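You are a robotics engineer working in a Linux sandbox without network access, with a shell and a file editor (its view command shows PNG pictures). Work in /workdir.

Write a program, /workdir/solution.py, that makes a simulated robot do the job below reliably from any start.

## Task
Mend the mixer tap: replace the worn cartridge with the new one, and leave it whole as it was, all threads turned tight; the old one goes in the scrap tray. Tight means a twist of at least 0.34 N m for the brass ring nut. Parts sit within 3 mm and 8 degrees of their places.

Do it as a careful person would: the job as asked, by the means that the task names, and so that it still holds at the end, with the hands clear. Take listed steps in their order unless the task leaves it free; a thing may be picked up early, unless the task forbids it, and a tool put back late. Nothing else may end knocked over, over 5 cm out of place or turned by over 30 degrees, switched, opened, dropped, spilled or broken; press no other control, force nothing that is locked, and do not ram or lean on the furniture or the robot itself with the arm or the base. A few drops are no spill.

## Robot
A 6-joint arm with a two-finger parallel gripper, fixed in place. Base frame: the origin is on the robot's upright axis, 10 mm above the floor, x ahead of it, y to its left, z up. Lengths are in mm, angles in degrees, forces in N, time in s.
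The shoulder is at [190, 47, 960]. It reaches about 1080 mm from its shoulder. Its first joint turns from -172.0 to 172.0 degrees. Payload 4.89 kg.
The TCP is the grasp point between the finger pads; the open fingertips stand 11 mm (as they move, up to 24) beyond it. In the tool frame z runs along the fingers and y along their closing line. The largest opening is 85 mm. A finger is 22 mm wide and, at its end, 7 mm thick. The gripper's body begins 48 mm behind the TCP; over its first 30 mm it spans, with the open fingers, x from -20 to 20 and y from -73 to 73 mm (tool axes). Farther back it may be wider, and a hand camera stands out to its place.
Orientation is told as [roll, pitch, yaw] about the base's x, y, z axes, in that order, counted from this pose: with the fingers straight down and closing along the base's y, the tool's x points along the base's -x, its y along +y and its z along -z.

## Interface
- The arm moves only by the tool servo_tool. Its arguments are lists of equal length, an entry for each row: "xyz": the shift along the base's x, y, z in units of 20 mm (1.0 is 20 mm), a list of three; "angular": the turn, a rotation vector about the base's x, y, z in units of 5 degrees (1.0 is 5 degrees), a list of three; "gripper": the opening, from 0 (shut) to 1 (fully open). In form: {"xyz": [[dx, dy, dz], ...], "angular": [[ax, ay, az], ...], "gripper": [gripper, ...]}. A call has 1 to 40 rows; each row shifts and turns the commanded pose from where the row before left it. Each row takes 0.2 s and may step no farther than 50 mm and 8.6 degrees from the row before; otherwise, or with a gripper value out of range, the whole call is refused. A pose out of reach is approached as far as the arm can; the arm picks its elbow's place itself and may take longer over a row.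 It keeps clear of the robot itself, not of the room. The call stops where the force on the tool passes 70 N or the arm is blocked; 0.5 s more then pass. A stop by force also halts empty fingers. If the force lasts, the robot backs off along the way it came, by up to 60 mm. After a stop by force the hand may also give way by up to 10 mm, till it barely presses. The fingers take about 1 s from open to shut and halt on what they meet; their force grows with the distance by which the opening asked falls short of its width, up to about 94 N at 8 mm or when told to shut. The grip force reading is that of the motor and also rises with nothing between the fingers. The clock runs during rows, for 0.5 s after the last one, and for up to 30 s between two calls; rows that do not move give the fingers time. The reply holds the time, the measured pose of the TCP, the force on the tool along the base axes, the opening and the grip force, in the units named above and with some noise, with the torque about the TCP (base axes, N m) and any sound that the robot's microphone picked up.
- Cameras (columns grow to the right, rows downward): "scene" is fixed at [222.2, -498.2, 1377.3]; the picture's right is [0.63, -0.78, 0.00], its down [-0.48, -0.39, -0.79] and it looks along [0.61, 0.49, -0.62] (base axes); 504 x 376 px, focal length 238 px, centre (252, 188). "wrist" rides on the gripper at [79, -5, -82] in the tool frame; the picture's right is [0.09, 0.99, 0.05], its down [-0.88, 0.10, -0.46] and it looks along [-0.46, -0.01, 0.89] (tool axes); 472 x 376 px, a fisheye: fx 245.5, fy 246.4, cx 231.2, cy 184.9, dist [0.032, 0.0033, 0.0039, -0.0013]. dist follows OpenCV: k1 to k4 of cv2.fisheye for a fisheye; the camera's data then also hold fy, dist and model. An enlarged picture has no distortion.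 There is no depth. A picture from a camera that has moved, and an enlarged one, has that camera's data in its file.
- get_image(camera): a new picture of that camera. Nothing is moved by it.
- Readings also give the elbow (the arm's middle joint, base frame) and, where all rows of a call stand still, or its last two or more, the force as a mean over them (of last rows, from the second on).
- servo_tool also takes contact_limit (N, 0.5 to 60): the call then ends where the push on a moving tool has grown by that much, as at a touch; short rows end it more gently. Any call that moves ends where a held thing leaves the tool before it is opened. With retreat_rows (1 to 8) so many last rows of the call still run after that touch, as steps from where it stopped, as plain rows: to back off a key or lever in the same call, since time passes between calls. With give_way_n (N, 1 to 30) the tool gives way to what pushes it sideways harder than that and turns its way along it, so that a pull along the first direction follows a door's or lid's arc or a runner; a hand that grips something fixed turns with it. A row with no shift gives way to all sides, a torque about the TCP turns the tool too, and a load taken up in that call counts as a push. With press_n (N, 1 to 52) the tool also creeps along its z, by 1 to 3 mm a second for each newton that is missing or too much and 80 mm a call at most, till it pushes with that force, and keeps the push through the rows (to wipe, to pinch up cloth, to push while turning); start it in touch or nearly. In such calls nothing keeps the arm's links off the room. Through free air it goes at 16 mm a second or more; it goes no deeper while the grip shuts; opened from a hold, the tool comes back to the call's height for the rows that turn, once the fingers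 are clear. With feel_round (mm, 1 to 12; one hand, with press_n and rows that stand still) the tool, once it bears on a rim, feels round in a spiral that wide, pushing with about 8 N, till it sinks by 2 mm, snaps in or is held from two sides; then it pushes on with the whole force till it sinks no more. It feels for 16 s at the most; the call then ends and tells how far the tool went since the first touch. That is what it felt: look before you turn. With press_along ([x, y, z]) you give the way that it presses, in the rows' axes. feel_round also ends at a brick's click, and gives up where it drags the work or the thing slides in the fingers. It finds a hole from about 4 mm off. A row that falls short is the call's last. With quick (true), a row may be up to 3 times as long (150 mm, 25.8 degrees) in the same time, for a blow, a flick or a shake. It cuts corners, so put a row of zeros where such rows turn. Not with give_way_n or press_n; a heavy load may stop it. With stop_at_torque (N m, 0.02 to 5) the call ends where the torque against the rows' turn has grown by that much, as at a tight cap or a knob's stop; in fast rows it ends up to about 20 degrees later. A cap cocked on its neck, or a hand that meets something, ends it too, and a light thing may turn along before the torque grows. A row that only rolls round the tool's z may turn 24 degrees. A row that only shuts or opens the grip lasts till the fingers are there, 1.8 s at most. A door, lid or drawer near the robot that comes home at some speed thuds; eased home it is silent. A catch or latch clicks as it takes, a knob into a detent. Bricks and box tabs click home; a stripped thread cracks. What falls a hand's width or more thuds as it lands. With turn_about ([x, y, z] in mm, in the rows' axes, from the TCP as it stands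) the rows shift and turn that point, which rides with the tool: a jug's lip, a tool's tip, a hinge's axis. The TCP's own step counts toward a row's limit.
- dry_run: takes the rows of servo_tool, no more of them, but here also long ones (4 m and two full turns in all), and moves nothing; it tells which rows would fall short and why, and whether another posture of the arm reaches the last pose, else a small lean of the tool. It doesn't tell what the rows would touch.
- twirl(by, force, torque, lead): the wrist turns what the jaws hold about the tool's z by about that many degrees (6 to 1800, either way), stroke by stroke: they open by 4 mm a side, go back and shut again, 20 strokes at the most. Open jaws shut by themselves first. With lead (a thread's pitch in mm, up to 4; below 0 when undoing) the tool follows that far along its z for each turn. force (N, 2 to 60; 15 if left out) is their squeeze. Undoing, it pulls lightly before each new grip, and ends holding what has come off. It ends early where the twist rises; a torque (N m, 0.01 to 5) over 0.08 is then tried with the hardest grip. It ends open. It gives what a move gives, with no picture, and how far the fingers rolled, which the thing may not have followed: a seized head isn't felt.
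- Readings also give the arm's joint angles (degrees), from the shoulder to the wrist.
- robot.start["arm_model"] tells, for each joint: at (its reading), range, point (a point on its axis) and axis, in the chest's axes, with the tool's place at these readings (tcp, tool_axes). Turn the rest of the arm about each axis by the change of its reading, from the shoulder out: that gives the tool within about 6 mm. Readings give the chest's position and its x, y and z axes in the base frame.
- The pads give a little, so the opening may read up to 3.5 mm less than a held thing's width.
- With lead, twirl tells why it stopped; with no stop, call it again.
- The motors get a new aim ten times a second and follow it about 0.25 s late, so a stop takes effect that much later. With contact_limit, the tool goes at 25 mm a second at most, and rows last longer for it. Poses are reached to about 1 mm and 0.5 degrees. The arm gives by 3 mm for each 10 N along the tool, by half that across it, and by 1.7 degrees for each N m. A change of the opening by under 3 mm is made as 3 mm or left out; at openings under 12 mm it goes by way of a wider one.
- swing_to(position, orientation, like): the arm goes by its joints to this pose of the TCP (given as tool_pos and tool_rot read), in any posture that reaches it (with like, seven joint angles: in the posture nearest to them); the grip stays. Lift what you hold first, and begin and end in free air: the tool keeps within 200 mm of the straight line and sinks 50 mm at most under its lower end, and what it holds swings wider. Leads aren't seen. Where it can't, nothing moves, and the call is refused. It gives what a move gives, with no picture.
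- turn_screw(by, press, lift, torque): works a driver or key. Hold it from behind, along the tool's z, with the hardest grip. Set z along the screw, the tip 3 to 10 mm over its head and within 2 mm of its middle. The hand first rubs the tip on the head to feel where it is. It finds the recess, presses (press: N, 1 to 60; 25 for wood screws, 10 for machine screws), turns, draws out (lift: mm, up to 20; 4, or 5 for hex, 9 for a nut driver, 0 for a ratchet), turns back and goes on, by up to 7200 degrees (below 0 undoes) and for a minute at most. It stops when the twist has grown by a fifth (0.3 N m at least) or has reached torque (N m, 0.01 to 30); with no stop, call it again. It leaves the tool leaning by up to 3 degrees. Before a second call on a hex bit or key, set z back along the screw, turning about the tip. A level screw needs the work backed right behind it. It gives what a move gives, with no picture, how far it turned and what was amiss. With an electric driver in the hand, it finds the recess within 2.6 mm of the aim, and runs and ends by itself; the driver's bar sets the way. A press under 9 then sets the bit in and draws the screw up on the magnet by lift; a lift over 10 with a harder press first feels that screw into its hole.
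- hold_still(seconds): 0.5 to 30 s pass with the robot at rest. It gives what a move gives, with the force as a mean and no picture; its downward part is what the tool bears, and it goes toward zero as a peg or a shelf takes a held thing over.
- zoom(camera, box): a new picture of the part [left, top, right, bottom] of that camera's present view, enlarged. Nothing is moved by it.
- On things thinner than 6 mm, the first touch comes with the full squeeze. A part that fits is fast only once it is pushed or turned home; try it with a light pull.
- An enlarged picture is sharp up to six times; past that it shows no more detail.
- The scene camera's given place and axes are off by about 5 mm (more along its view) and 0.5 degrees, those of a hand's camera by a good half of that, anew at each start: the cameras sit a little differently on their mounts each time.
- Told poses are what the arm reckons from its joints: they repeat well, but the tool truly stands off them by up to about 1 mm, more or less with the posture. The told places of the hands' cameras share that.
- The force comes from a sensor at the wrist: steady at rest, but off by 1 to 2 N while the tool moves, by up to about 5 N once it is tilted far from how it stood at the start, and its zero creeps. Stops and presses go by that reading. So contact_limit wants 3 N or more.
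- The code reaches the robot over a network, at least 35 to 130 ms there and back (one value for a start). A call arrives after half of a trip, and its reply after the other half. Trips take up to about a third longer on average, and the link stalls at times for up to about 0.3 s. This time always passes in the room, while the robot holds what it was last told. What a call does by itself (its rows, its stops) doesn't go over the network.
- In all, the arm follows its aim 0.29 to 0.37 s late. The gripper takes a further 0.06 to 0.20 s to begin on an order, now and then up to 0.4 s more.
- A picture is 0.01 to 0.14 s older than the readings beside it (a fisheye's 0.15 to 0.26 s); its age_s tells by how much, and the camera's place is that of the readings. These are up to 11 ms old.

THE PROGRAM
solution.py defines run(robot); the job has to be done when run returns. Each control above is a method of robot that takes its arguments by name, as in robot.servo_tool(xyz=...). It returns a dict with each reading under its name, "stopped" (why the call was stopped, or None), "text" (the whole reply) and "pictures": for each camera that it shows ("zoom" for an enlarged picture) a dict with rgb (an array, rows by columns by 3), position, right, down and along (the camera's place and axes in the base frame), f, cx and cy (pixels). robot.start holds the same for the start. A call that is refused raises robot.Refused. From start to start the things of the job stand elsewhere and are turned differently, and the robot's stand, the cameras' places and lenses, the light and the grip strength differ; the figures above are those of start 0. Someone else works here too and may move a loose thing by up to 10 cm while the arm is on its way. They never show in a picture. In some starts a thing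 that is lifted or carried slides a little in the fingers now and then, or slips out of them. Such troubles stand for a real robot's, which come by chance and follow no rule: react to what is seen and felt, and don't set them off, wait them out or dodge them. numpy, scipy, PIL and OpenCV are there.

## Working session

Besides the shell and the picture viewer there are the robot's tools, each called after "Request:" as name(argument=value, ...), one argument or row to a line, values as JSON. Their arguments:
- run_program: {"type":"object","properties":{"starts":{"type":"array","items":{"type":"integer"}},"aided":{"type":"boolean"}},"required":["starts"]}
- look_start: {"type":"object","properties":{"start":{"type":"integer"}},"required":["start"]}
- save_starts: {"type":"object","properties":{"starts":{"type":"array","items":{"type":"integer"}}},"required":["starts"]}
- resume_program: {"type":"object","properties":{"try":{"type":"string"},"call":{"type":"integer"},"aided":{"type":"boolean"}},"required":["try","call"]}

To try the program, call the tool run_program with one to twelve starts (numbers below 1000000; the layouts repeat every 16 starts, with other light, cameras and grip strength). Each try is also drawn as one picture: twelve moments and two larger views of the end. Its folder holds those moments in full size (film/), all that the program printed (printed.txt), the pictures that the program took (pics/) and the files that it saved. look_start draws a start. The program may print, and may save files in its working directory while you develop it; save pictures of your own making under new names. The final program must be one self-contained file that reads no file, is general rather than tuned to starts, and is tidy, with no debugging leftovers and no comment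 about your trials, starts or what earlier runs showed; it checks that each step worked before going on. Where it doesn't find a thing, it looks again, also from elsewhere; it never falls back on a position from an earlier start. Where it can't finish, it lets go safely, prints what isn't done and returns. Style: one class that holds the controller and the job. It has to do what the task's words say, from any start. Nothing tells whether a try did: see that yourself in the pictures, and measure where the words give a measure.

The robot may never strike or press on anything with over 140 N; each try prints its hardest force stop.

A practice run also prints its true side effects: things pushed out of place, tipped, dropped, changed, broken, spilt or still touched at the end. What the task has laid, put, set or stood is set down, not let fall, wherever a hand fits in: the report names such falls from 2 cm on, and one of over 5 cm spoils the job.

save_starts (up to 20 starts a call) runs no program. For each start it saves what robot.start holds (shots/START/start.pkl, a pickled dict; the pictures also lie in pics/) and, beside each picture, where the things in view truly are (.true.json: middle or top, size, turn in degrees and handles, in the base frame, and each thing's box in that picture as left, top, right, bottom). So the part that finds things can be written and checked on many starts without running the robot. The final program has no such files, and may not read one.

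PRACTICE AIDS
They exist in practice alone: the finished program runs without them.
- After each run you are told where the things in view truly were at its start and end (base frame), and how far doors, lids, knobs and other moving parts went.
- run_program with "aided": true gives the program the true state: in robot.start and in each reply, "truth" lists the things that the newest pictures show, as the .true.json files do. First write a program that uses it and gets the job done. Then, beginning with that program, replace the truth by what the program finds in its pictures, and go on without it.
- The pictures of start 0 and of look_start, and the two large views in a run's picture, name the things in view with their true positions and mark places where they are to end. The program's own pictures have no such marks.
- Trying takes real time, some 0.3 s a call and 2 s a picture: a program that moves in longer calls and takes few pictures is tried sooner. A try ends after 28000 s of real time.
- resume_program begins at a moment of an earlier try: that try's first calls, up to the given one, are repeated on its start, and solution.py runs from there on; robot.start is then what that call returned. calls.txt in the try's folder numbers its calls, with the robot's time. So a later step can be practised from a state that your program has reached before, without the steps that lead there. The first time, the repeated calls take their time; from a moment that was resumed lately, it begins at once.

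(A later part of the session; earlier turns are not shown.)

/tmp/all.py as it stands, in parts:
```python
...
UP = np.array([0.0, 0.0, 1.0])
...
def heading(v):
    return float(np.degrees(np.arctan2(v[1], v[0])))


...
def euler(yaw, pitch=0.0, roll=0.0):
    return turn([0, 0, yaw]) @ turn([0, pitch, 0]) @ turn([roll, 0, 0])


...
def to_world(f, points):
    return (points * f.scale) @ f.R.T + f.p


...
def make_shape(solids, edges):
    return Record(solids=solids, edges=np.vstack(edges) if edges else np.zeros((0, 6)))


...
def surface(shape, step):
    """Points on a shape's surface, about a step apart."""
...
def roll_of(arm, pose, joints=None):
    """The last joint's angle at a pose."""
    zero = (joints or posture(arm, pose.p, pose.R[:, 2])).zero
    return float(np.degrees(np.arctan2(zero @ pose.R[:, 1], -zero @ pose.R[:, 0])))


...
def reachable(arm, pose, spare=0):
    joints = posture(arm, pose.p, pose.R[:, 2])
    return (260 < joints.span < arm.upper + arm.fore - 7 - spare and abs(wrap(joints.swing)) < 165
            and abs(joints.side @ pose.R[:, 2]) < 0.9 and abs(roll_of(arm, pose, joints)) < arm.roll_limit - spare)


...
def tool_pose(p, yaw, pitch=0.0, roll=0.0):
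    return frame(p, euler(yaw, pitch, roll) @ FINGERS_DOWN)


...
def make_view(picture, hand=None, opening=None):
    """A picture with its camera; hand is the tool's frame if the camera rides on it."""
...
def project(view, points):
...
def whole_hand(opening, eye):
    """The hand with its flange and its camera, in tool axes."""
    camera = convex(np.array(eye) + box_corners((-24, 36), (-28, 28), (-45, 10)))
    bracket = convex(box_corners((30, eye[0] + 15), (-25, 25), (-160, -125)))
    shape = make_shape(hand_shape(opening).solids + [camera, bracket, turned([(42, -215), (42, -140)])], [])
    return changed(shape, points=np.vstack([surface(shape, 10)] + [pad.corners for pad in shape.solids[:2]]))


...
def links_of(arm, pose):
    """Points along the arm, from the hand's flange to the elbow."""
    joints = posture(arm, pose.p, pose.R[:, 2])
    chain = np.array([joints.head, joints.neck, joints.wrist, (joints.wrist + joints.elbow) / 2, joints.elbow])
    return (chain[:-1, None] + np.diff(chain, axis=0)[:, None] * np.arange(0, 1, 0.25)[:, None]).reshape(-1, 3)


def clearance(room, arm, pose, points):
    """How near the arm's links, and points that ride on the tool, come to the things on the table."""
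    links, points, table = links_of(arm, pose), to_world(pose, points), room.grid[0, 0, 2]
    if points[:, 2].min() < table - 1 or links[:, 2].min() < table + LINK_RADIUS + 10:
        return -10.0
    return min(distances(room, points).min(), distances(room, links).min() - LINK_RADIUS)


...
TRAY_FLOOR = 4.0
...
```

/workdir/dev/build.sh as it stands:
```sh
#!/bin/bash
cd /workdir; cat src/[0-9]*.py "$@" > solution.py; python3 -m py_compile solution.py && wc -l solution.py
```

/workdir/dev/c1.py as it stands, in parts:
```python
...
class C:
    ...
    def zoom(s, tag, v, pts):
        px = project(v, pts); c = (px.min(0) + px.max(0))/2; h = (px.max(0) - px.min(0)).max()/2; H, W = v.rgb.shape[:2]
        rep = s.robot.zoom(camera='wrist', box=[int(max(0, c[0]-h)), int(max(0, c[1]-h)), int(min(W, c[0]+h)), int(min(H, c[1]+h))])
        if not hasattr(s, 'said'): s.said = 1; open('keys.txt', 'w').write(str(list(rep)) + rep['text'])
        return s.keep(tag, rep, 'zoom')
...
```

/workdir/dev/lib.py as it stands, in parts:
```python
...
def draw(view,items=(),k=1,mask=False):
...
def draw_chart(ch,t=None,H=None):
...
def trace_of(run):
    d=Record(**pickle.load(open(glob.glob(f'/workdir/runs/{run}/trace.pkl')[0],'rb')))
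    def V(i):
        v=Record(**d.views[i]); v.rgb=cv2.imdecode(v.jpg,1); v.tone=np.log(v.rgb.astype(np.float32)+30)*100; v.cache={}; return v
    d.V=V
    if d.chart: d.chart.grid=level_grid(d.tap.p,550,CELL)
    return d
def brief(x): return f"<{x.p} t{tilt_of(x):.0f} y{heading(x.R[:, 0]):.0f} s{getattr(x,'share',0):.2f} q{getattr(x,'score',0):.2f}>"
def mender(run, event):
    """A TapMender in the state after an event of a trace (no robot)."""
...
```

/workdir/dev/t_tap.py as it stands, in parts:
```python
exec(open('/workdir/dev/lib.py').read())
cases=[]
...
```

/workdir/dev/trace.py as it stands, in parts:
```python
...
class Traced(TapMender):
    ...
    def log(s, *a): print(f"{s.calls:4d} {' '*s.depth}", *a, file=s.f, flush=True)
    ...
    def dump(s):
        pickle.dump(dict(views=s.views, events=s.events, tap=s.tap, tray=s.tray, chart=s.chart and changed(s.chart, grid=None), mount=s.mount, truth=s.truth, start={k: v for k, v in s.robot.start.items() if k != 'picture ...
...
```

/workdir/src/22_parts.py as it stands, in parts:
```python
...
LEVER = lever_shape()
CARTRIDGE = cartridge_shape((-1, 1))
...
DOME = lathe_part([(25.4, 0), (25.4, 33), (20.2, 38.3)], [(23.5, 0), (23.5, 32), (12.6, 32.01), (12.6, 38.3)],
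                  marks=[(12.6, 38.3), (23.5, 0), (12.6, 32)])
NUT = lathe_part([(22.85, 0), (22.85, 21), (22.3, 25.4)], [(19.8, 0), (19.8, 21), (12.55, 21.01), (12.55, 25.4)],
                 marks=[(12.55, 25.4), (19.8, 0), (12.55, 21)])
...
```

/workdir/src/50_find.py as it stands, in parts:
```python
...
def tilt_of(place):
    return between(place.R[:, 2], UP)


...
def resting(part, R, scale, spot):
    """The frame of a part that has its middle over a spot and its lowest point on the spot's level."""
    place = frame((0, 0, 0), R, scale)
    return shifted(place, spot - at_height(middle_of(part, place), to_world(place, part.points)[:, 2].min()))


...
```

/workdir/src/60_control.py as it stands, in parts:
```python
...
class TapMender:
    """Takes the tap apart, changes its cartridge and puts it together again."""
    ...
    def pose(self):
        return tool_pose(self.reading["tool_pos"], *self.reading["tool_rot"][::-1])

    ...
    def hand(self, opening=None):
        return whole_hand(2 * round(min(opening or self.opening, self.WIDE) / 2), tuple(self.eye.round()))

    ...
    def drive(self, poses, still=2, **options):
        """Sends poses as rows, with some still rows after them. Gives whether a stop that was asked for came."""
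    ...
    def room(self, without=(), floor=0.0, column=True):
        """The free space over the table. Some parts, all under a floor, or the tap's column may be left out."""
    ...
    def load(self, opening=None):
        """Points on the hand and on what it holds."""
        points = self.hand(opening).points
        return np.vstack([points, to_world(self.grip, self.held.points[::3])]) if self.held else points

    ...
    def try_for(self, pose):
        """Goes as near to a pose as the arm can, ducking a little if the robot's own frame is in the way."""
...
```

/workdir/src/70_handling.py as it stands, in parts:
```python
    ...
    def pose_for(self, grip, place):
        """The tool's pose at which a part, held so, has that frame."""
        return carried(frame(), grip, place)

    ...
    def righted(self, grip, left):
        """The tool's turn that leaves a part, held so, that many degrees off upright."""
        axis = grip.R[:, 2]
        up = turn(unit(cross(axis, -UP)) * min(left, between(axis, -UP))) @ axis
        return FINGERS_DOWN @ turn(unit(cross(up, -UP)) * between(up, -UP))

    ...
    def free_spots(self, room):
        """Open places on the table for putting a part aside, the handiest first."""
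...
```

Request:
run_program(
  starts=[0,1,2,4,5,6,7,8,9,10,12,15],
  aided=true,
)

```text
start 0: the program ran to its end; ended at 561 s after 244 calls; force stops 3, the hardest at 82 N; side effects: enamel toothpaste tube tipped; enamel toothpaste tube was pushed out of place; picture: runs/022_start0/film.png
truly, at the start (base frame, mm): new cartridge middle [933.0, -264.0, 788.0], turned -32.0 degrees; chrome dome middle [888.0, -180.0, 844.0], turned -86.0 degrees; tap lever middle [857.0, -182.0, 883.0], turned -86.0 degrees; scrap top [815.0, 5.0, 756.0], turned -78.0 degrees
truly, at the end (base frame, mm): new cartridge middle [933.0, -264.0, 788.0], turned -32.0 degrees; chrome dome middle [888.0, -180.0, 844.0], turned -86.0 degrees; tap lever middle [794.0, -333.0, 765.0], turned 15.0 degrees; worn cartridge middle [888.0, -180.0, 851.0], turned -86.0 degrees; scrap top [815.0, 5.0, 756.0], turned -78.0 degrees; scrap tray middle [815.0, 5.0, 766.0], turned -78.0 degrees; enamel toothpaste tube middle [879.0, -399.0, 759.0], turned 5.0 degrees; leaflet middle [1138.0, -80.0, 870.0], turned -93.0 degrees
12 retries; Stopped: it didn't work in several attempts. Not done: taking off the 
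calls 244 pics 65 real 560

start 1: the program ran to its end; ended at 728 s after 358 calls; force stops 0; side effects: none; picture: runs/022_start1/film.png
truly, at the start (base frame, mm): new cartridge middle [888.0, -405.0, 706.0], turned 177.0 degrees; chrome dome middle [868.0, -277.0, 759.0], turned -90.0 degrees; tap lever middle [839.0, -277.0, 797.0], turned -90.0 degrees; scrap top [819.0, -58.0, 676.0], turned -53.0 degrees
truly, at the end (base frame, mm): new cartridge middle [868.0, -277.0, 766.0], turned -91.0 degrees; brass ring nut middle [893.0, -109.0, 694.0], turned 96.0 degrees; chrome dome middle [743.0, -172.0, 690.0], turned -90.0 degrees; tap lever middle [719.0, -397.0, 688.0], turned -88.0 degrees; worn cartridge middle [820.0, -55.0, 710.0], turned -88.0 degrees; scrap top [818.0, -57.0, 676.0], turned -52.0 degrees; scrap tray middle [818.0, -57.0, 686.0], turned -52.0 degrees; leaflet middle [1099.0, -182.0, 794.0], turned -76.0 degrees
12 retries; Stopped: it didn't work in several attempts. Not done: fitting the rin
calls 358 pics 90 real 668

start 2: the program ran to its end; ended at 476 s after 231 calls; force stops 0; side effects: none; picture: runs/022_start2/film.png
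truly, at the start (base frame, mm): new cartridge middle [848.0, -347.0, 776.0], turned -172.0 degrees; chrome dome middle [728.0, -351.0, 839.0], turned -91.0 degrees; tap lever middle [694.0, -350.0, 883.0], turned -91.0 degrees; scrap top [720.0, -43.0, 741.0], turned -82.0 degrees; sage refill soap bottle middle [543.0, -239.0, 847.0], turned -12.0 degrees
truly, at the end (base frame, mm): new cartridge middle [848.0, -347.0, 776.0], turned -172.0 degrees; brass ring nut middle [551.0, -368.0, 762.0], turned 140.0 degrees; chrome dome middle [548.0, -422.0, 758.0], turned -128.0 degrees; tap lever middle [653.0, -506.0, 755.0], turned -89.0 degrees; worn cartridge middle [728.0, -351.0, 847.0], turned -91.0 degrees; scrap top [720.0, -43.0, 741.0], turned -82.0 degrees; sage refill soap bottle middle [543.0, -239.0, 847.0], turned -12.0 degrees; scrap tray middle [720.0, -43.0, 751.0], turned -82.0 degrees; leaflet middle [1041.0, -367.0, 874.0], turned -101.0 degrees
12 retries; Stopped: it didn't work in several attempts. Not done: taking off the 
calls 231 pics 66 real 447

start 4: the program ran to its end; ended at 650 s after 305 calls; force stops 0; side effects: none; picture: runs/022_start4/film.png
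truly, at the start (base frame, mm): new cartridge middle [708.0, 91.0, 692.0], turned -11.0 degrees; chrome dome middle [667.0, 307.0, 751.0], turned -47.0 degrees; tap lever middle [644.0, 286.0, 793.0], turned -47.0 degrees; scrap top [482.0, 443.0, 658.0], turned -35.0 degrees
truly, at the end (base frame, mm): new cartridge middle [746.0, 246.0, 672.0], turned -44.0 degrees; brass ring nut middle [808.0, 257.0, 668.0], turned -16.0 degrees; chrome dome middle [627.0, 508.0, 675.0], turned -46.0 degrees; tap lever middle [683.0, 148.0, 672.0], turned -62.0 degrees; worn cartridge middle [482.0, 446.0, 696.0], turned -12.0 degrees; scrap top [482.0, 443.0, 658.0], turned -35.0 degrees; scrap tray middle [482.0, 443.0, 667.0], turned -35.0 degrees; leaflet middle [909.0, 390.0, 776.0], turned -38.0 degrees
12 retries; Stopped: it didn't work in several attempts. Not done: fitting the new
calls 305 pics 83 real 619

start 5: the program ran to its end; ended at 552 s after 282 calls; force stops 0; side effects: none; picture: runs/022_start5/film.png
truly, at the start (base frame, mm): new cartridge middle [978.0, -161.0, 682.0], turned -79.0 degrees; chrome dome middle [851.0, -225.0, 737.0], turned -91.0 degrees; tap lever middle [822.0, -225.0, 776.0], turned -91.0 degrees; scrap top [886.0, -11.0, 650.0], turned -68.0 degrees
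truly, at the end (base frame, mm): new cartridge middle [978.0, -161.0, 682.0], turned -79.0 degrees; brass ring nut middle [851.0, -225.0, 736.0], turned -91.0 degrees; chrome dome middle [740.0, -90.0, 665.0], turned -168.0 degrees; tap lever middle [752.0, -366.0, 662.0], turned -88.0 degrees; worn cartridge middle [851.0, -225.0, 744.0], turned -91.0 degrees; scrap top [886.0, -11.0, 650.0], turned -68.0 degrees; scrap tray middle [886.0, -11.0, 660.0], turned -68.0 degrees; leaflet middle [1122.0, -225.0, 769.0], turned -95.0 degrees
12 retries; Stopped: it didn't work in several attempts. Not done: taking off the 
calls 282 pics 82 real 541

start 6: the program ran to its end; ended at 1208 s after 571 calls; force stops 1, the hardest at 78 N; side effects: tp nut on the floor; picture: runs/022_start6/film.png
truly, at the start (base frame, mm): new cartridge middle [835.0, -343.0, 869.0], turned -45.0 degrees; chrome dome middle [824.0, -214.0, 932.0], turned -90.0 degrees; tap lever middle [790.0, -214.0, 973.0], turned -90.0 degrees; scrap top [826.0, -1.0, 834.0], turned -102.0 degrees
truly, at the end (base frame, mm): new cartridge middle [835.0, -343.0, 869.0], turned -45.0 degrees; chrome dome middle [679.0, -89.0, 851.0], turned -89.0 degrees; tap lever middle [701.0, -369.0, 848.0], turned -91.0 degrees; worn cartridge middle [825.0, -214.0, 938.0], turned -90.0 degrees; scrap top [826.0, -1.0, 834.0], turned -102.0 degrees; scrap tray middle [826.0, -1.0, 844.0], turned -102.0 degrees; leaflet middle [1121.0, -154.0, 973.0], turned -81.0 degrees
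12 retries; Stopped: it didn't work in several attempts. Not done: taking off the 
calls 571 pics 240 real 1124

start 7: the program ran to its end; ended at 588 s after 266 calls; force stops 0; side effects: none; picture: runs/022_start7/film.png
truly, at the start (base frame, mm): new cartridge middle [682.0, -378.0, 722.0], turned 136.0 degrees; chrome dome middle [791.0, -218.0, 779.0], turned -89.0 degrees; tap lever middle [761.0, -219.0, 819.0], turned -89.0 degrees; scrap top [780.0, 8.0, 689.0], turned -112.0 degrees; stain powder tub middle [883.0, 233.0, 747.0], turned 148.0 degrees
truly, at the end (base frame, mm): new cartridge middle [682.0, -378.0, 722.0], turned 136.0 degrees; chrome dome middle [791.0, -218.0, 779.0], turned -89.0 degrees; tap lever middle [856.0, -516.0, 700.0], turned -117.0 degrees; worn cartridge middle [791.0, -218.0, 786.0], turned -89.0 degrees; scrap top [780.0, 8.0, 689.0], turned -112.0 degrees; leaflet middle [986.0, -286.0, 820.0], turned -98.0 degrees; scrap tray middle [780.0, 8.0, 699.0], turned -112.0 degrees
12 retries; Stopped: it didn't work in several attempts. Not done: taking off the 
calls 266 pics 75 real 564

start 8: the program ran to its end; ended at 810 s after 356 calls; force stops 0; side effects: none; picture: runs/022_start8/film.png
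truly, at the start (base frame, mm): new cartridge middle [856.0, -470.0, 798.0], turned 158.0 degrees; chrome dome middle [821.0, -303.0, 851.0], turned -93.0 degrees; tap lever middle [792.0, -302.0, 888.0], turned -93.0 degrees; scrap top [741.0, -24.0, 768.0], turned -56.0 degrees; scrap tray middle [741.0, -24.0, 778.0], turned -56.0 degrees
truly, at the end (base frame, mm): new cartridge middle [871.0, -457.0, 780.0], turned -117.0 degrees; brass ring nut middle [681.0, -214.0, 776.0], turned 65.0 degrees; chrome dome middle [736.0, -443.0, 782.0], turned -90.0 degrees; tap lever middle [826.0, -151.0, 779.0], turned -90.0 degrees; worn cartridge middle [745.0, -25.0, 784.0], turned -74.0 degrees; scrap top [741.0, -24.0, 768.0], turned -56.0 degrees; scrap tray middle [741.0, -24.0, 778.0], turned -56.0 degrees; leaflet middle [1111.0, -301.0, 888.0], turned -80.0 degrees
15 retries; Stopped: it didn't work in several attempts. Not done: fitting the new
calls 356 pics 110 real 777

start 9: the program ran to its end; ended at 624 s after 265 calls; force stops 0; side effects: none; picture: runs/022_start9/film.png
truly, at the start (base frame, mm): new cartridge middle [715.0, -322.0, 676.0], turned -92.0 degrees; chrome dome middle [814.0, -216.0, 731.0], turned -85.0 degrees; tap lever middle [783.0, -219.0, 770.0], turned -85.0 degrees; scrap top [789.0, 45.0, 644.0], turned -99.0 degrees; sage refill soap bottle middle [680.0, -515.0, 737.0], turned 67.0 degrees
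truly, at the end (base frame, mm): new cartridge middle [715.0, -322.0, 676.0], turned -92.0 degrees; chrome dome middle [814.0, -216.0, 731.0], turned -85.0 degrees; tap lever middle [878.0, -103.0, 654.0], turned -93.0 degrees; worn cartridge middle [814.0, -216.0, 738.0], turned -85.0 degrees; scrap top [789.0, 45.0, 644.0], turned -99.0 degrees; scrap tray middle [789.0, 45.0, 653.0], turned -99.0 degrees; sage refill soap bottle middle [680.0, -515.0, 737.0], turned 67.0 degrees; leaflet middle [1081.0, -163.0, 755.0], turned -87.0 degrees
12 retries; Stopped: it didn't work in several attempts. Not done: taking off the 
calls 265 pics 74 real 639

start 10: the program ran to its end; ended at 566 s after 282 calls; force stops 0; side effects: none; picture: runs/022_start10/film.png
truly, at the start (base frame, mm): new cartridge middle [848.0, -200.0, 693.0], turned -166.0 degrees; chrome dome middle [793.0, -101.0, 747.0], turned -87.0 degrees; tap lever middle [762.0, -103.0, 786.0], turned -87.0 degrees; scrap top [630.0, 16.0, 662.0], turned -87.0 degrees; scrap tray middle [630.0, 16.0, 672.0], turned -87.0 degrees
truly, at the end (base frame, mm): new cartridge middle [851.0, -199.0, 693.0], turned -172.0 degrees; brass ring nut middle [793.0, -101.0, 746.0], turned -87.0 degrees; chrome dome middle [799.0, -212.0, 677.0], turned -101.0 degrees; tap lever middle [762.0, 49.0, 674.0], turned -90.0 degrees; worn cartridge middle [793.0, -101.0, 754.0], turned -87.0 degrees; scrap top [630.0, 16.0, 662.0], turned -87.0 degrees; scrap tray middle [630.0, 16.0, 672.0], turned -87.0 degrees; warm light bulb box middle [770.0, -345.0, 707.0], turned -115.0 degrees; leaflet middle [1036.0, -124.0, 777.0], turned -101.0 degrees
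12 retries; Stopped: it didn't work in several attempts. Not done: taking off the 
calls 282 pics 81 real 534

start 12: the program ran to its end; ended at 901 s after 400 calls; force stops 0; side effects: none; picture: runs/022_start12/film.png
truly, at the start (base frame, mm): new cartridge middle [816.0, -418.0, 843.0], turned 163.0 degrees; chrome dome middle [788.0, -321.0, 903.0], turned -86.0 degrees; tap lever middle [755.0, -324.0, 945.0], turned -86.0 degrees; scrap top [766.0, -77.0, 809.0], turned -109.0 degrees; enamel toothpaste tube middle [571.0, -132.0, 889.0], turned 167.0 degrees; scrap tray middle [766.0, -77.0, 820.0], turned -109.0 degrees
truly, at the end (base frame, mm): new cartridge middle [816.0, -418.0, 843.0], turned 163.0 degrees; brass ring nut middle [759.0, -200.0, 818.0], turned 178.0 degrees; chrome dome middle [648.0, -401.0, 825.0], turned -119.0 degrees; tap lever middle [679.0, -477.0, 822.0], turned -88.0 degrees; worn cartridge middle [869.0, -186.0, 843.0], turned -89.0 degrees; scrap top [766.0, -77.0, 809.0], turned -109.0 degrees; enamel toothpaste tube middle [571.0, -132.0, 889.0], turned 167.0 degrees; scrap tray middle [766.0, -77.0, 820.0], turned -109.0 degrees; leaflet middle [1037.0, -249.0, 953.0], turned -93.0 degrees
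12 retries; Stopped: it didn't work in several attempts. Not done: scrapping the w
calls 400 pics 99 real 770

start 15: the program ran to its end; ended at 719 s after 328 calls; force stops 0; side effects: none; picture: runs/022_start15/film.png
truly, at the start (base frame, mm): new cartridge middle [774.0, -302.0, 720.0], turned 25.0 degrees; chrome dome middle [771.0, -157.0, 776.0], turned -87.0 degrees; tap lever middle [739.0, -159.0, 815.0], turned -87.0 degrees; scrap top [711.0, 86.0, 689.0], turned -68.0 degrees
truly, at the end (base frame, mm): new cartridge middle [836.0, -270.0, 702.0], turned 89.0 degrees; brass ring nut middle [641.0, -47.0, 698.0], turned -177.0 degrees; chrome dome middle [676.0, -308.0, 704.0], turned -89.0 degrees; tap lever middle [814.0, -13.0, 701.0], turned -60.0 degrees; worn cartridge middle [718.0, 89.0, 706.0], turned 16.0 degrees; scrap top [710.0, 89.0, 689.0], turned -68.0 degrees; scrap tray middle [710.0, 89.0, 698.0], turned -68.0 degrees; leaflet middle [1012.0, -157.0, 809.0], turned -104.0 degrees; tropical insect spray can middle [809.0, -456.0, 755.0], turned -101.0 degrees
13 retries; Stopped: it didn't work in several attempts. Not done: fitting the new
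calls 328 pics 98 real 704
```

```bash
cd /workdir; cat > dev/sum.sh <<'E'
#!/bin/bash
for d in /workdir/runs/$1_start*; do echo "== ${d##*start}: $(sed -n '/PRINTED/,$p' $d/log.txt | tail -n +2 | sed -E 's/Trying again: //; s/in row [0-9]+: //' | cut -c1-46 | uniq -c | awk '{$1=$1; printf "%s; ", $0}')"; grep '= inspect' $d/log.txt | tail -1 | cut -c1-150; done
E
chmod +x dev/sum.sh; dev/sum.sh 022; cat > /tmp/c.py <<'E'
exec(open('/workdir/dev/lib.py').read())
SH={'lever':LEVER,'dome':DOME,'ring nut':NUT}
ims=[]
for s in (0,1,2,4,5,6,7,8,9,10,12,15):
    d=trace_of(f'022_start{s}'); e=[e for e in d.events if e['kind']=='inspect' and e['result']][-1]
    im=cv2.resize(draw(d.V(e['views'][-1]),[(SH.get(e['part'],CARTRIDGE),e['place'])]),(300,300),interpolation=cv2.INTER_AREA); cv2.putText(im,str(s),(4,20),0,0.7,(0,0,255),2); ims.append(im)
cv2.imwrite('/tmp/a.png',np.vstack([np.hstack(ims[:6]),np.hstack(ims[6:])]))
E
python3 /tmp/c.py
```

```text
== 0: 1 test drop of the lever; 3 stopped the force on the tool passed its limit; 8 there is no room to set the lever down; 1 Stopped: it didn't work in several attempts. N; 
 228    = inspect lever True <[ 801.5 -363.3  782. ] t177 y-76 s0.79> v61 ERR [1.  0.6 2.6] tilt 177/177 yaw 180
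== 1: 1 test drop of the ring nut; 11 there is no room to grasp the ring nut; 1 Stopped: it didn't work in several attempts. N; 
 351    = inspect ring nut True <[ 881.1 -110.3  694.4] t89 y25 s0.68> v88 ERR [ 0.1 -0.2  0.6] tilt 89/90 yaw 4
== 10: 1 test drop of the dome; 1 there is no room to grasp the dome; 10 there is no room to set the dome down; 1 Stopped: it didn't work in several attempts. N; 
 265    = inspect dome True <[ 800.3 -212.2  697.6] t180 y180 s0.89> v77 old [  0.4  -0.2 -12.1] tilt 180/180 yaw -3
== 12: 12 there is no room to set the worn cartridge dow; 1 Stopped: it didn't work in several attempts. N; 
 383    = inspect worn cartridge True <[ 869.  -185.5  805.8] t0 y-0 s0.82> v95 ERR [-0.   0.5  1.1] tilt 0/0 yaw -0
== 15: 1 test drop of the worn cartridge; 1 test drop of the new cartridge; 11 there is no room to grasp the new cartridge; 1 Stopped: it didn't work in several attempts. N; 
 321    = inspect new cartridge True <[ 800.5 -269.3  706.3] t90 y89 s0.73> v96 ERR [-0.1 -0.   4.3] tilt 90/90 yaw 90
== 2: 1 test drop of the ring nut; 11 there is no room to grasp the ring nut; 1 Stopped: it didn't work in several attempts. N; 
 224    = inspect ring nut True <[ 559.8 -358.1  764. ] t90 y51 s0.78> v64 ERR [-0.3 -0.9  1.9] tilt 90/90 yaw 1
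== 4: 1 test drop of the new cartridge; 11 there is no room to grasp the new cartridge; 1 Stopped: it didn't work in several attempts. N; 
 298    = inspect new cartridge True <[720.8 219.5 674.6] t90 y137 s0.75> v81 ERR [0.8 0.8 2.5] tilt 90/90 yaw -89
== 5: 1 test drop of the dome; 11 there is no room to set the dome down; 1 Stopped: it didn't work in several attempts. N; 
 266    = inspect dome True <[741.2 -90.4 685.1] t180 y0 s0.90> v78 old [  1.2  -0.5 -12.9] tilt 180/180 yaw 2
== 6: 1 test drop of the ring nut; 1 the ring nut has been moved; 2 the ring nut isn't in the fingers; 1 there is no room to grasp the ring nut; 3 the ring nut isn't in the fingers; 3 there is no room to grasp the ring nut; 1 stopped the force on the tool passed its limit; 1 Stopped: it didn't work in several attempts. N; 
 562    = inspect ring nut True <[ 825.6 -220.8  879.2] t179 y-170 s0.63> v238 old [3282.8 -859.8  834.2] tilt 179/90 yaw 1
== 7: 1 test drop of the lever; 11 there is no room to set the lever down; 1 Stopped: it didn't work in several attempts. N; 
 250    = inspect lever True <[ 828.  -502.6  712.9] t177 y154 s0.81> v71 ERR [-0.1 -0.2 -1.7] tilt 177/177 yaw -179
== 8: 1 test drop of the lever; 1 there is no room to grasp the lever; 1 test drop of the worn cartridge; 1 test drop of the new cartridge; 11 there is no room to grasp the new cartridge; 1 Stopped: it didn't work in several attempts. N; 
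 349    = inspect new cartridge True <[ 841.4 -441.3  780.1] t90 y63 s0.75> v108 ERR [ 0.5  0.1 -0.1] tilt 90/90 yaw 90
== 9: 1 test drop of the lever; 11 there is no room to set the lever down; 1 Stopped: it didn't work in several attempts. N; 
 248    = inspect lever True <[ 846.6 -101.8  669.1] t177 y178 s0.77> v70 ERR [-0.4  1.   0.8] tilt 177/177 yaw 180
```

View /tmp/a.png

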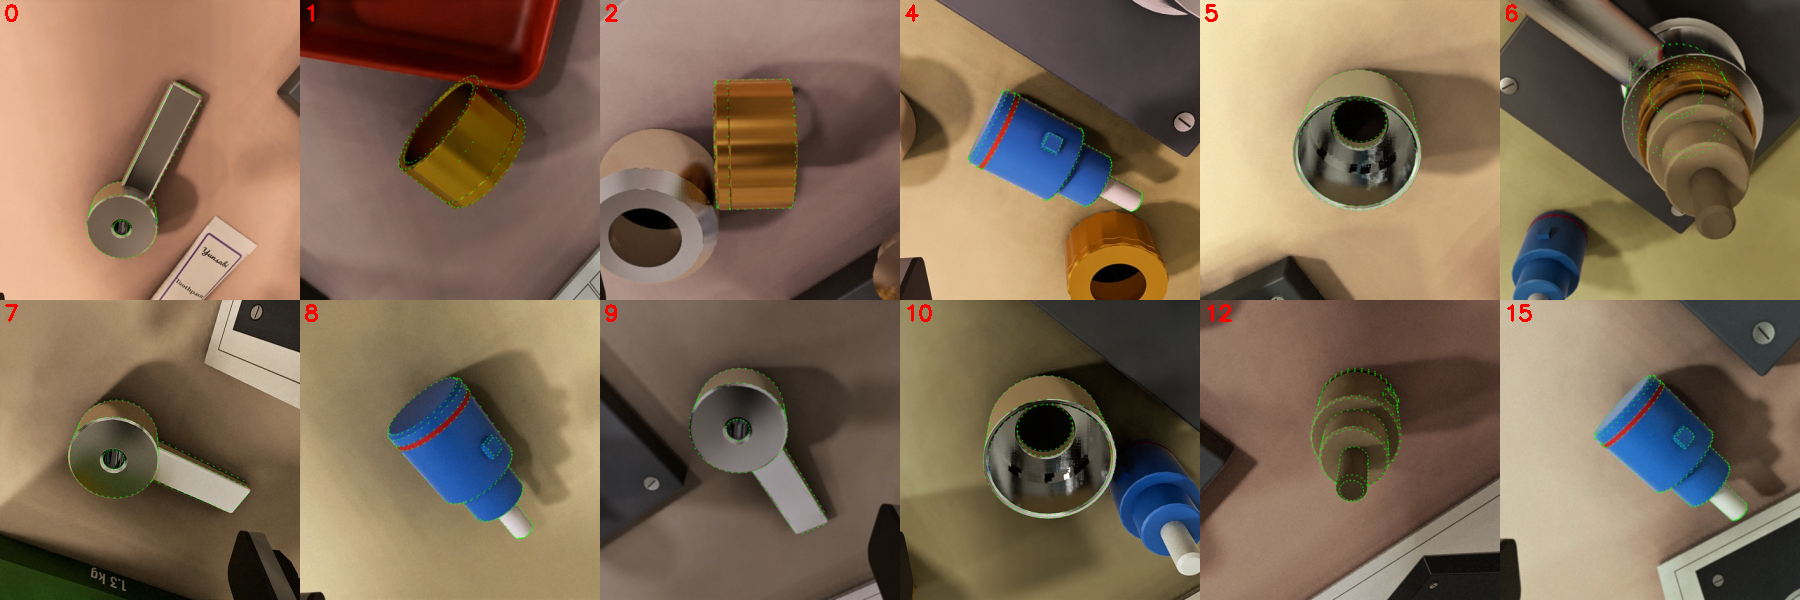

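```bash
cd /workdir && sed -n '/stand_up/,/recover/p' runs/022_start5/log.txt | head -12 | cut -c1-150; sed -n '/stand_up/,/take_off lever/p' runs/022_start0/log.txt | head -16 | cut -c1-200; cat > /tmp/c.py <<'E'
exec(open('/workdir/dev/lib.py').read())
ims=[]
for s in (12,0,5):
    d=trace_of(f'022_start{s}'); ims.append(draw_chart(d.chart,{**d.truth,**d.views[6]['truth']}))
cv2.imwrite('/tmp/a.png',np.hstack(ims))
d=trace_of('022_start5'); k=[i for i,e in enumerate(d.events) if e['kind']=='check_grip' and tilt_of(e['place'])>100][0]
m,d=mender('022_start5',k); room=m.room(floor=TRAY_FLOOR); sp=m.free_spots(room); points=m.load(m.opening+16); part=m.held
print(len(sp))
for yaw in range(0,360,45):
    place = resting(part, euler(yaw) @ m.righted(m.grip, 90) @ m.grip.R, m.tap.scale, sp[0]); pose=m.pose_for(m.grip,place); L=links_of(m.arm,pose)
    print(brief(place),brief(pose),reachable(m.arm,pose,3),round(clearance(room,m.arm,pose,points)),round(to_world(pose,points)[:,2].min()-m.tap.p[2]),round(L[:,2].min()-m.tap.p[2]),round(roll_of(m.arm,pose)))
E
python3 /tmp/c.py
```

```text
  96   stand_up dome
  96    pick_up dome f
  96     = choose_grasp [<[741.6 -87.4 670.8] t180 y166> 16 0]
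  98     = recheck dome True <[741.2 -87.2 685.3] t180 y0 s0.87> v40 old [-109.7  137.7 -139.7] tilt 180/0 yaw 1
 100     = touch_down 0.6
 103     = check_grip dome 0.8 <[742.  -87.5 698.4] t179 y0 s0.65> v41 ERR [ 1.1 -0.7  0.4] tilt 179/180 yaw 2
 103    = pick_up 0
 103    set_down 0
 103     !! set_down there is no room to set the dome down
 103    !! stand_up there is no room to set the dome down
 103   !! take_off there is no room to set the dome down
 103  recover
  65   stand_up lever
  65    pick_up lever f
  65     = choose_grasp [<[ 799.9 -365.9  779.2] t177 y132> 16 0]
  66     . [ 801.5 -368.9  822.7] off [ 1.3 -1.6 11.9] F [-0.8  0.4 19.8] T [-0.98, -0.65, -0.07] g 59.9 0.1 
  67     . [ 802.1 -369.4  822.3] off [ 1.9 -2.1 11.5] F [-2.3  0.3 38.3] T [-1.74, -1.42, -0.01] g 59.9 0.0 
  68     . [ 802.  -369.4  822.1] off [ 1.8 -2.1 11.3] F [-3.8  0.6 56.6] T [-2.58, -2.04, 0.02] g 59.9 0.0 
  69     . [ 803.3 -369.9  821.2] off [ 3.1 -2.6 10.4] F [-6.1  2.  69.2] T [-0.26, -0.22, 0.0] g 59.9 0.3 stopped in row 3: the force on the tool passed its limit at 77 N (the 
  69     !! pick_up stopped in row 3: the force on the tool passed its limit at 77 N (the readings are from af
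  69    !! stand_up stopped in row 3: the force on the tool passed its limit at 77 N (the readings are from af
  69   !! take_off stopped in row 3: the force on the tool passed its limit at 77 N (the readings are from af
  69  recover
  70   . [ 803.3 -370.2  823.2] off [ 0.  -0.3  2. ] F [-0.6  0.9  4.8] T [-0.36, -0.26, -0.02] g 59.9 0.1 
  72  take_off lever
  77   stand_up lever
  77    pick_up lever f
  77     = choose_grasp [<[ 800.  -365.8  778.9] t177 y122> 16 0]
8
<[751.1 -70.  671.7] t90 y35 s0.00 q0.00> <[758.9 -82.1 671.4] t91 y-145 s0.00 q0.00> True -10 -63 -72 -53
<[743.3 -82.3 671.7] t90 y80 s0.00 q0.00> <[757.4 -85.3 671.4] t91 y-100 s0.00 q0.00> True -10 -63 -72 -55
<[746.5 -96.5 671.7] t90 y125 s0.00 q0.00> <[758.6 -88.7 671.4] t91 y-55 s0.00 q0.00> False -10 -63 -72 -58
<[ 758.8 -104.3  671.7] t90 y170 s0.00 q0.00> <[761.9 -90.2 671.4] t91 y-10 s0.00 q0.00> True -10 -63 28 127
<[ 773.  -101.1  671.7] t90 y-145 s0.00 q0.00> <[765.2 -89.  671.4] t91 y35 s0.00 q0.00> False -10 -63 28 126
<[780.8 -88.8 671.7] t90 y-100 s0.00 q0.00> <[766.7 -85.7 671.4] t91 y80 s0.00 q0.00> False -10 -63 28 125
<[777.6 -74.5 671.7] t90 y-55 s0.00 q0.00> <[765.5 -82.4 671.4] t91 y125 s0.00 q0.00> False -10 -63 28 124
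<[765.3 -66.8 671.7] t90 y-10 s0.00 q0.00> <[762.3 -80.9 671.4] t91 y170 s0.00 q0.00> False -10 -63 28 120
```

View /tmp/a.png

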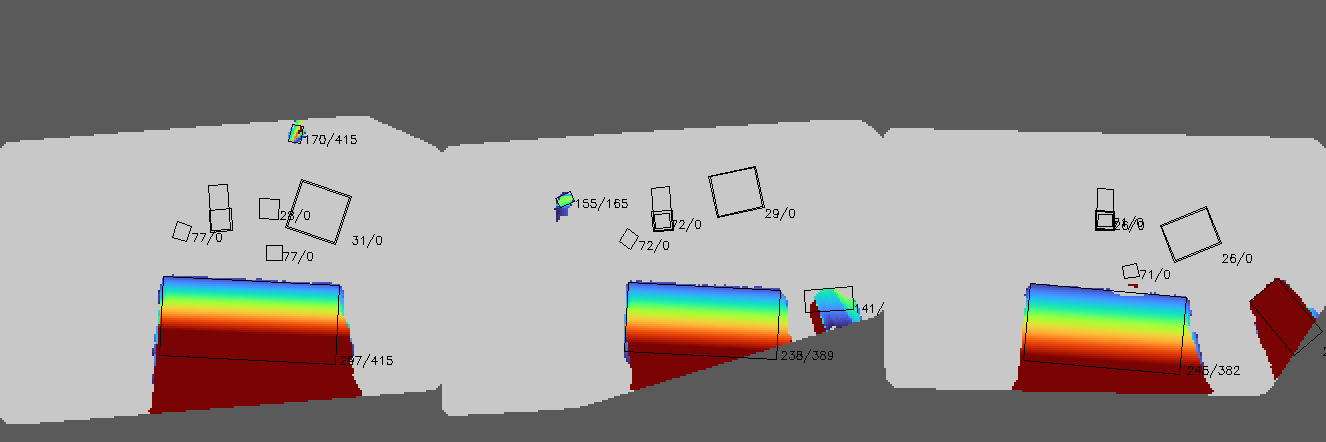

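```bash
cd /workdir && cat > /tmp/c.py <<'E'
exec(open('/workdir/dev/lib.py').read())
d=trace_of('022_start0')
for v in d.views[4:40:3]:
    t=v['truth'].get('enamel toothpaste tube')
    if t: print(v['call'],t['centre'],t['size'],t['yaw'],t['tilt'],t['foot_top_z'])
E
python3 /tmp/c.py | awk '!s[$2$3$4]++'; sed -n '64,70p' runs/022_start0/calls.txt | cut -c1-220; cat > dev/hand.py <<'E'


def run(robot):
    import pickle
    m = TapMender(robot); sc = make_view(robot.start['pictures']['scene']); out = []
    p = np.array([520., -230, 1130]); b = heading(p - sc.eye)
    for yaw in (90, 0, -90):
        m.try_for(tool_pose(p, b + yaw)); m.opening = 60; m.drive([], still=4)
        c = project(sc, p + 130*UP); c = np.clip(c, [110, 110], [394, 266])
        pic = robot.zoom(camera='scene', box=[int(c[0]-110), int(c[1]-110), int(c[0]+110), int(c[1]+110)])['pictures']['zoom']
        out.append((pic, m.pose(), m.eye, m.arm))
    pickle.dump(out, open('hand.pkl', 'wb'))
E
dev/build.sh dev/hand.py
```

```text
15 [835.0, -423.0, 829.0] [40.0, 26.0, 155.0] -65.0 0 [752.0, 906.0]
87 [837.0, -424.0, 829.0] [40.0, 26.0, 155.0] -64.0 0 [752.0, 906.0]
101 [840.0, -431.0, 829.0] [40.0, 26.0, 155.0] -62.0 0 [752.0, 906.0]
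119 [839.0, -431.0, 829.0] [40.0, 26.0, 155.0] -64.0 0 [752.0, 906.0]
64 136.2 s servo_tool
65 136.5 s zoom
66 144.0 s servo_tool
67 145.5 s servo_tool
68 146.9 s servo_tool
69 148.0 s servo_tool
70 150.1 s hold_still
1871 solution.py
```

Request:
run_program(
  starts=[0],
  aided=true,
)

```text
start 0: the program ran to its end; ended at 17 s after 9 calls; force stops 0; side effects: none; picture: runs/023_start0/film.png
truly, at the start (base frame, mm): new cartridge middle [933.0, -264.0, 788.0], turned -32.0 degrees; chrome dome middle [888.0, -180.0, 844.0], turned -86.0 degrees; tap lever middle [857.0, -182.0, 883.0], turned -86.0 degrees; scrap top [815.0, 5.0, 756.0], turned -78.0 degrees
truly, at the end (base frame, mm): new cartridge middle [933.0, -264.0, 788.0], turned -32.0 degrees; chrome dome middle [888.0, -180.0, 844.0], turned -86.0 degrees; tap lever middle [857.0, -182.0, 883.0], turned -86.0 degrees; scrap top [815.0, 5.0, 756.0], turned -78.0 degrees
```

```bash
cd /workdir && cat > /tmp/c.py <<'E'
exec(open('/workdir/dev/lib.py').read())
ims=[];raw=[]
for pic,pose,eye,arm in pickle.load(open(sorted(glob.glob('/workdir/runs/*/hand.pkl'))[-1],'rb')):
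    v=make_view(pic); im=draw(v); im=(255*(im/255.)**0.6).astype(np.uint8); raw.append(cv2.resize(im,(480,480)))
    for s in whole_hand(60,tuple(eye.round())).solids:
        P=surface(make_shape([s],[]),6); cv2.polylines(im,[cv2.convexHull(project(v,to_world(pose,P)).astype(np.int32))],True,(0,255,0),1)
    ims.append(cv2.resize(im,(480,480)))
cv2.imwrite('/tmp/a.png',np.vstack([np.hstack(raw),np.hstack(ims)]))
E
python3 /tmp/c.py
```

```text
(no output)
```

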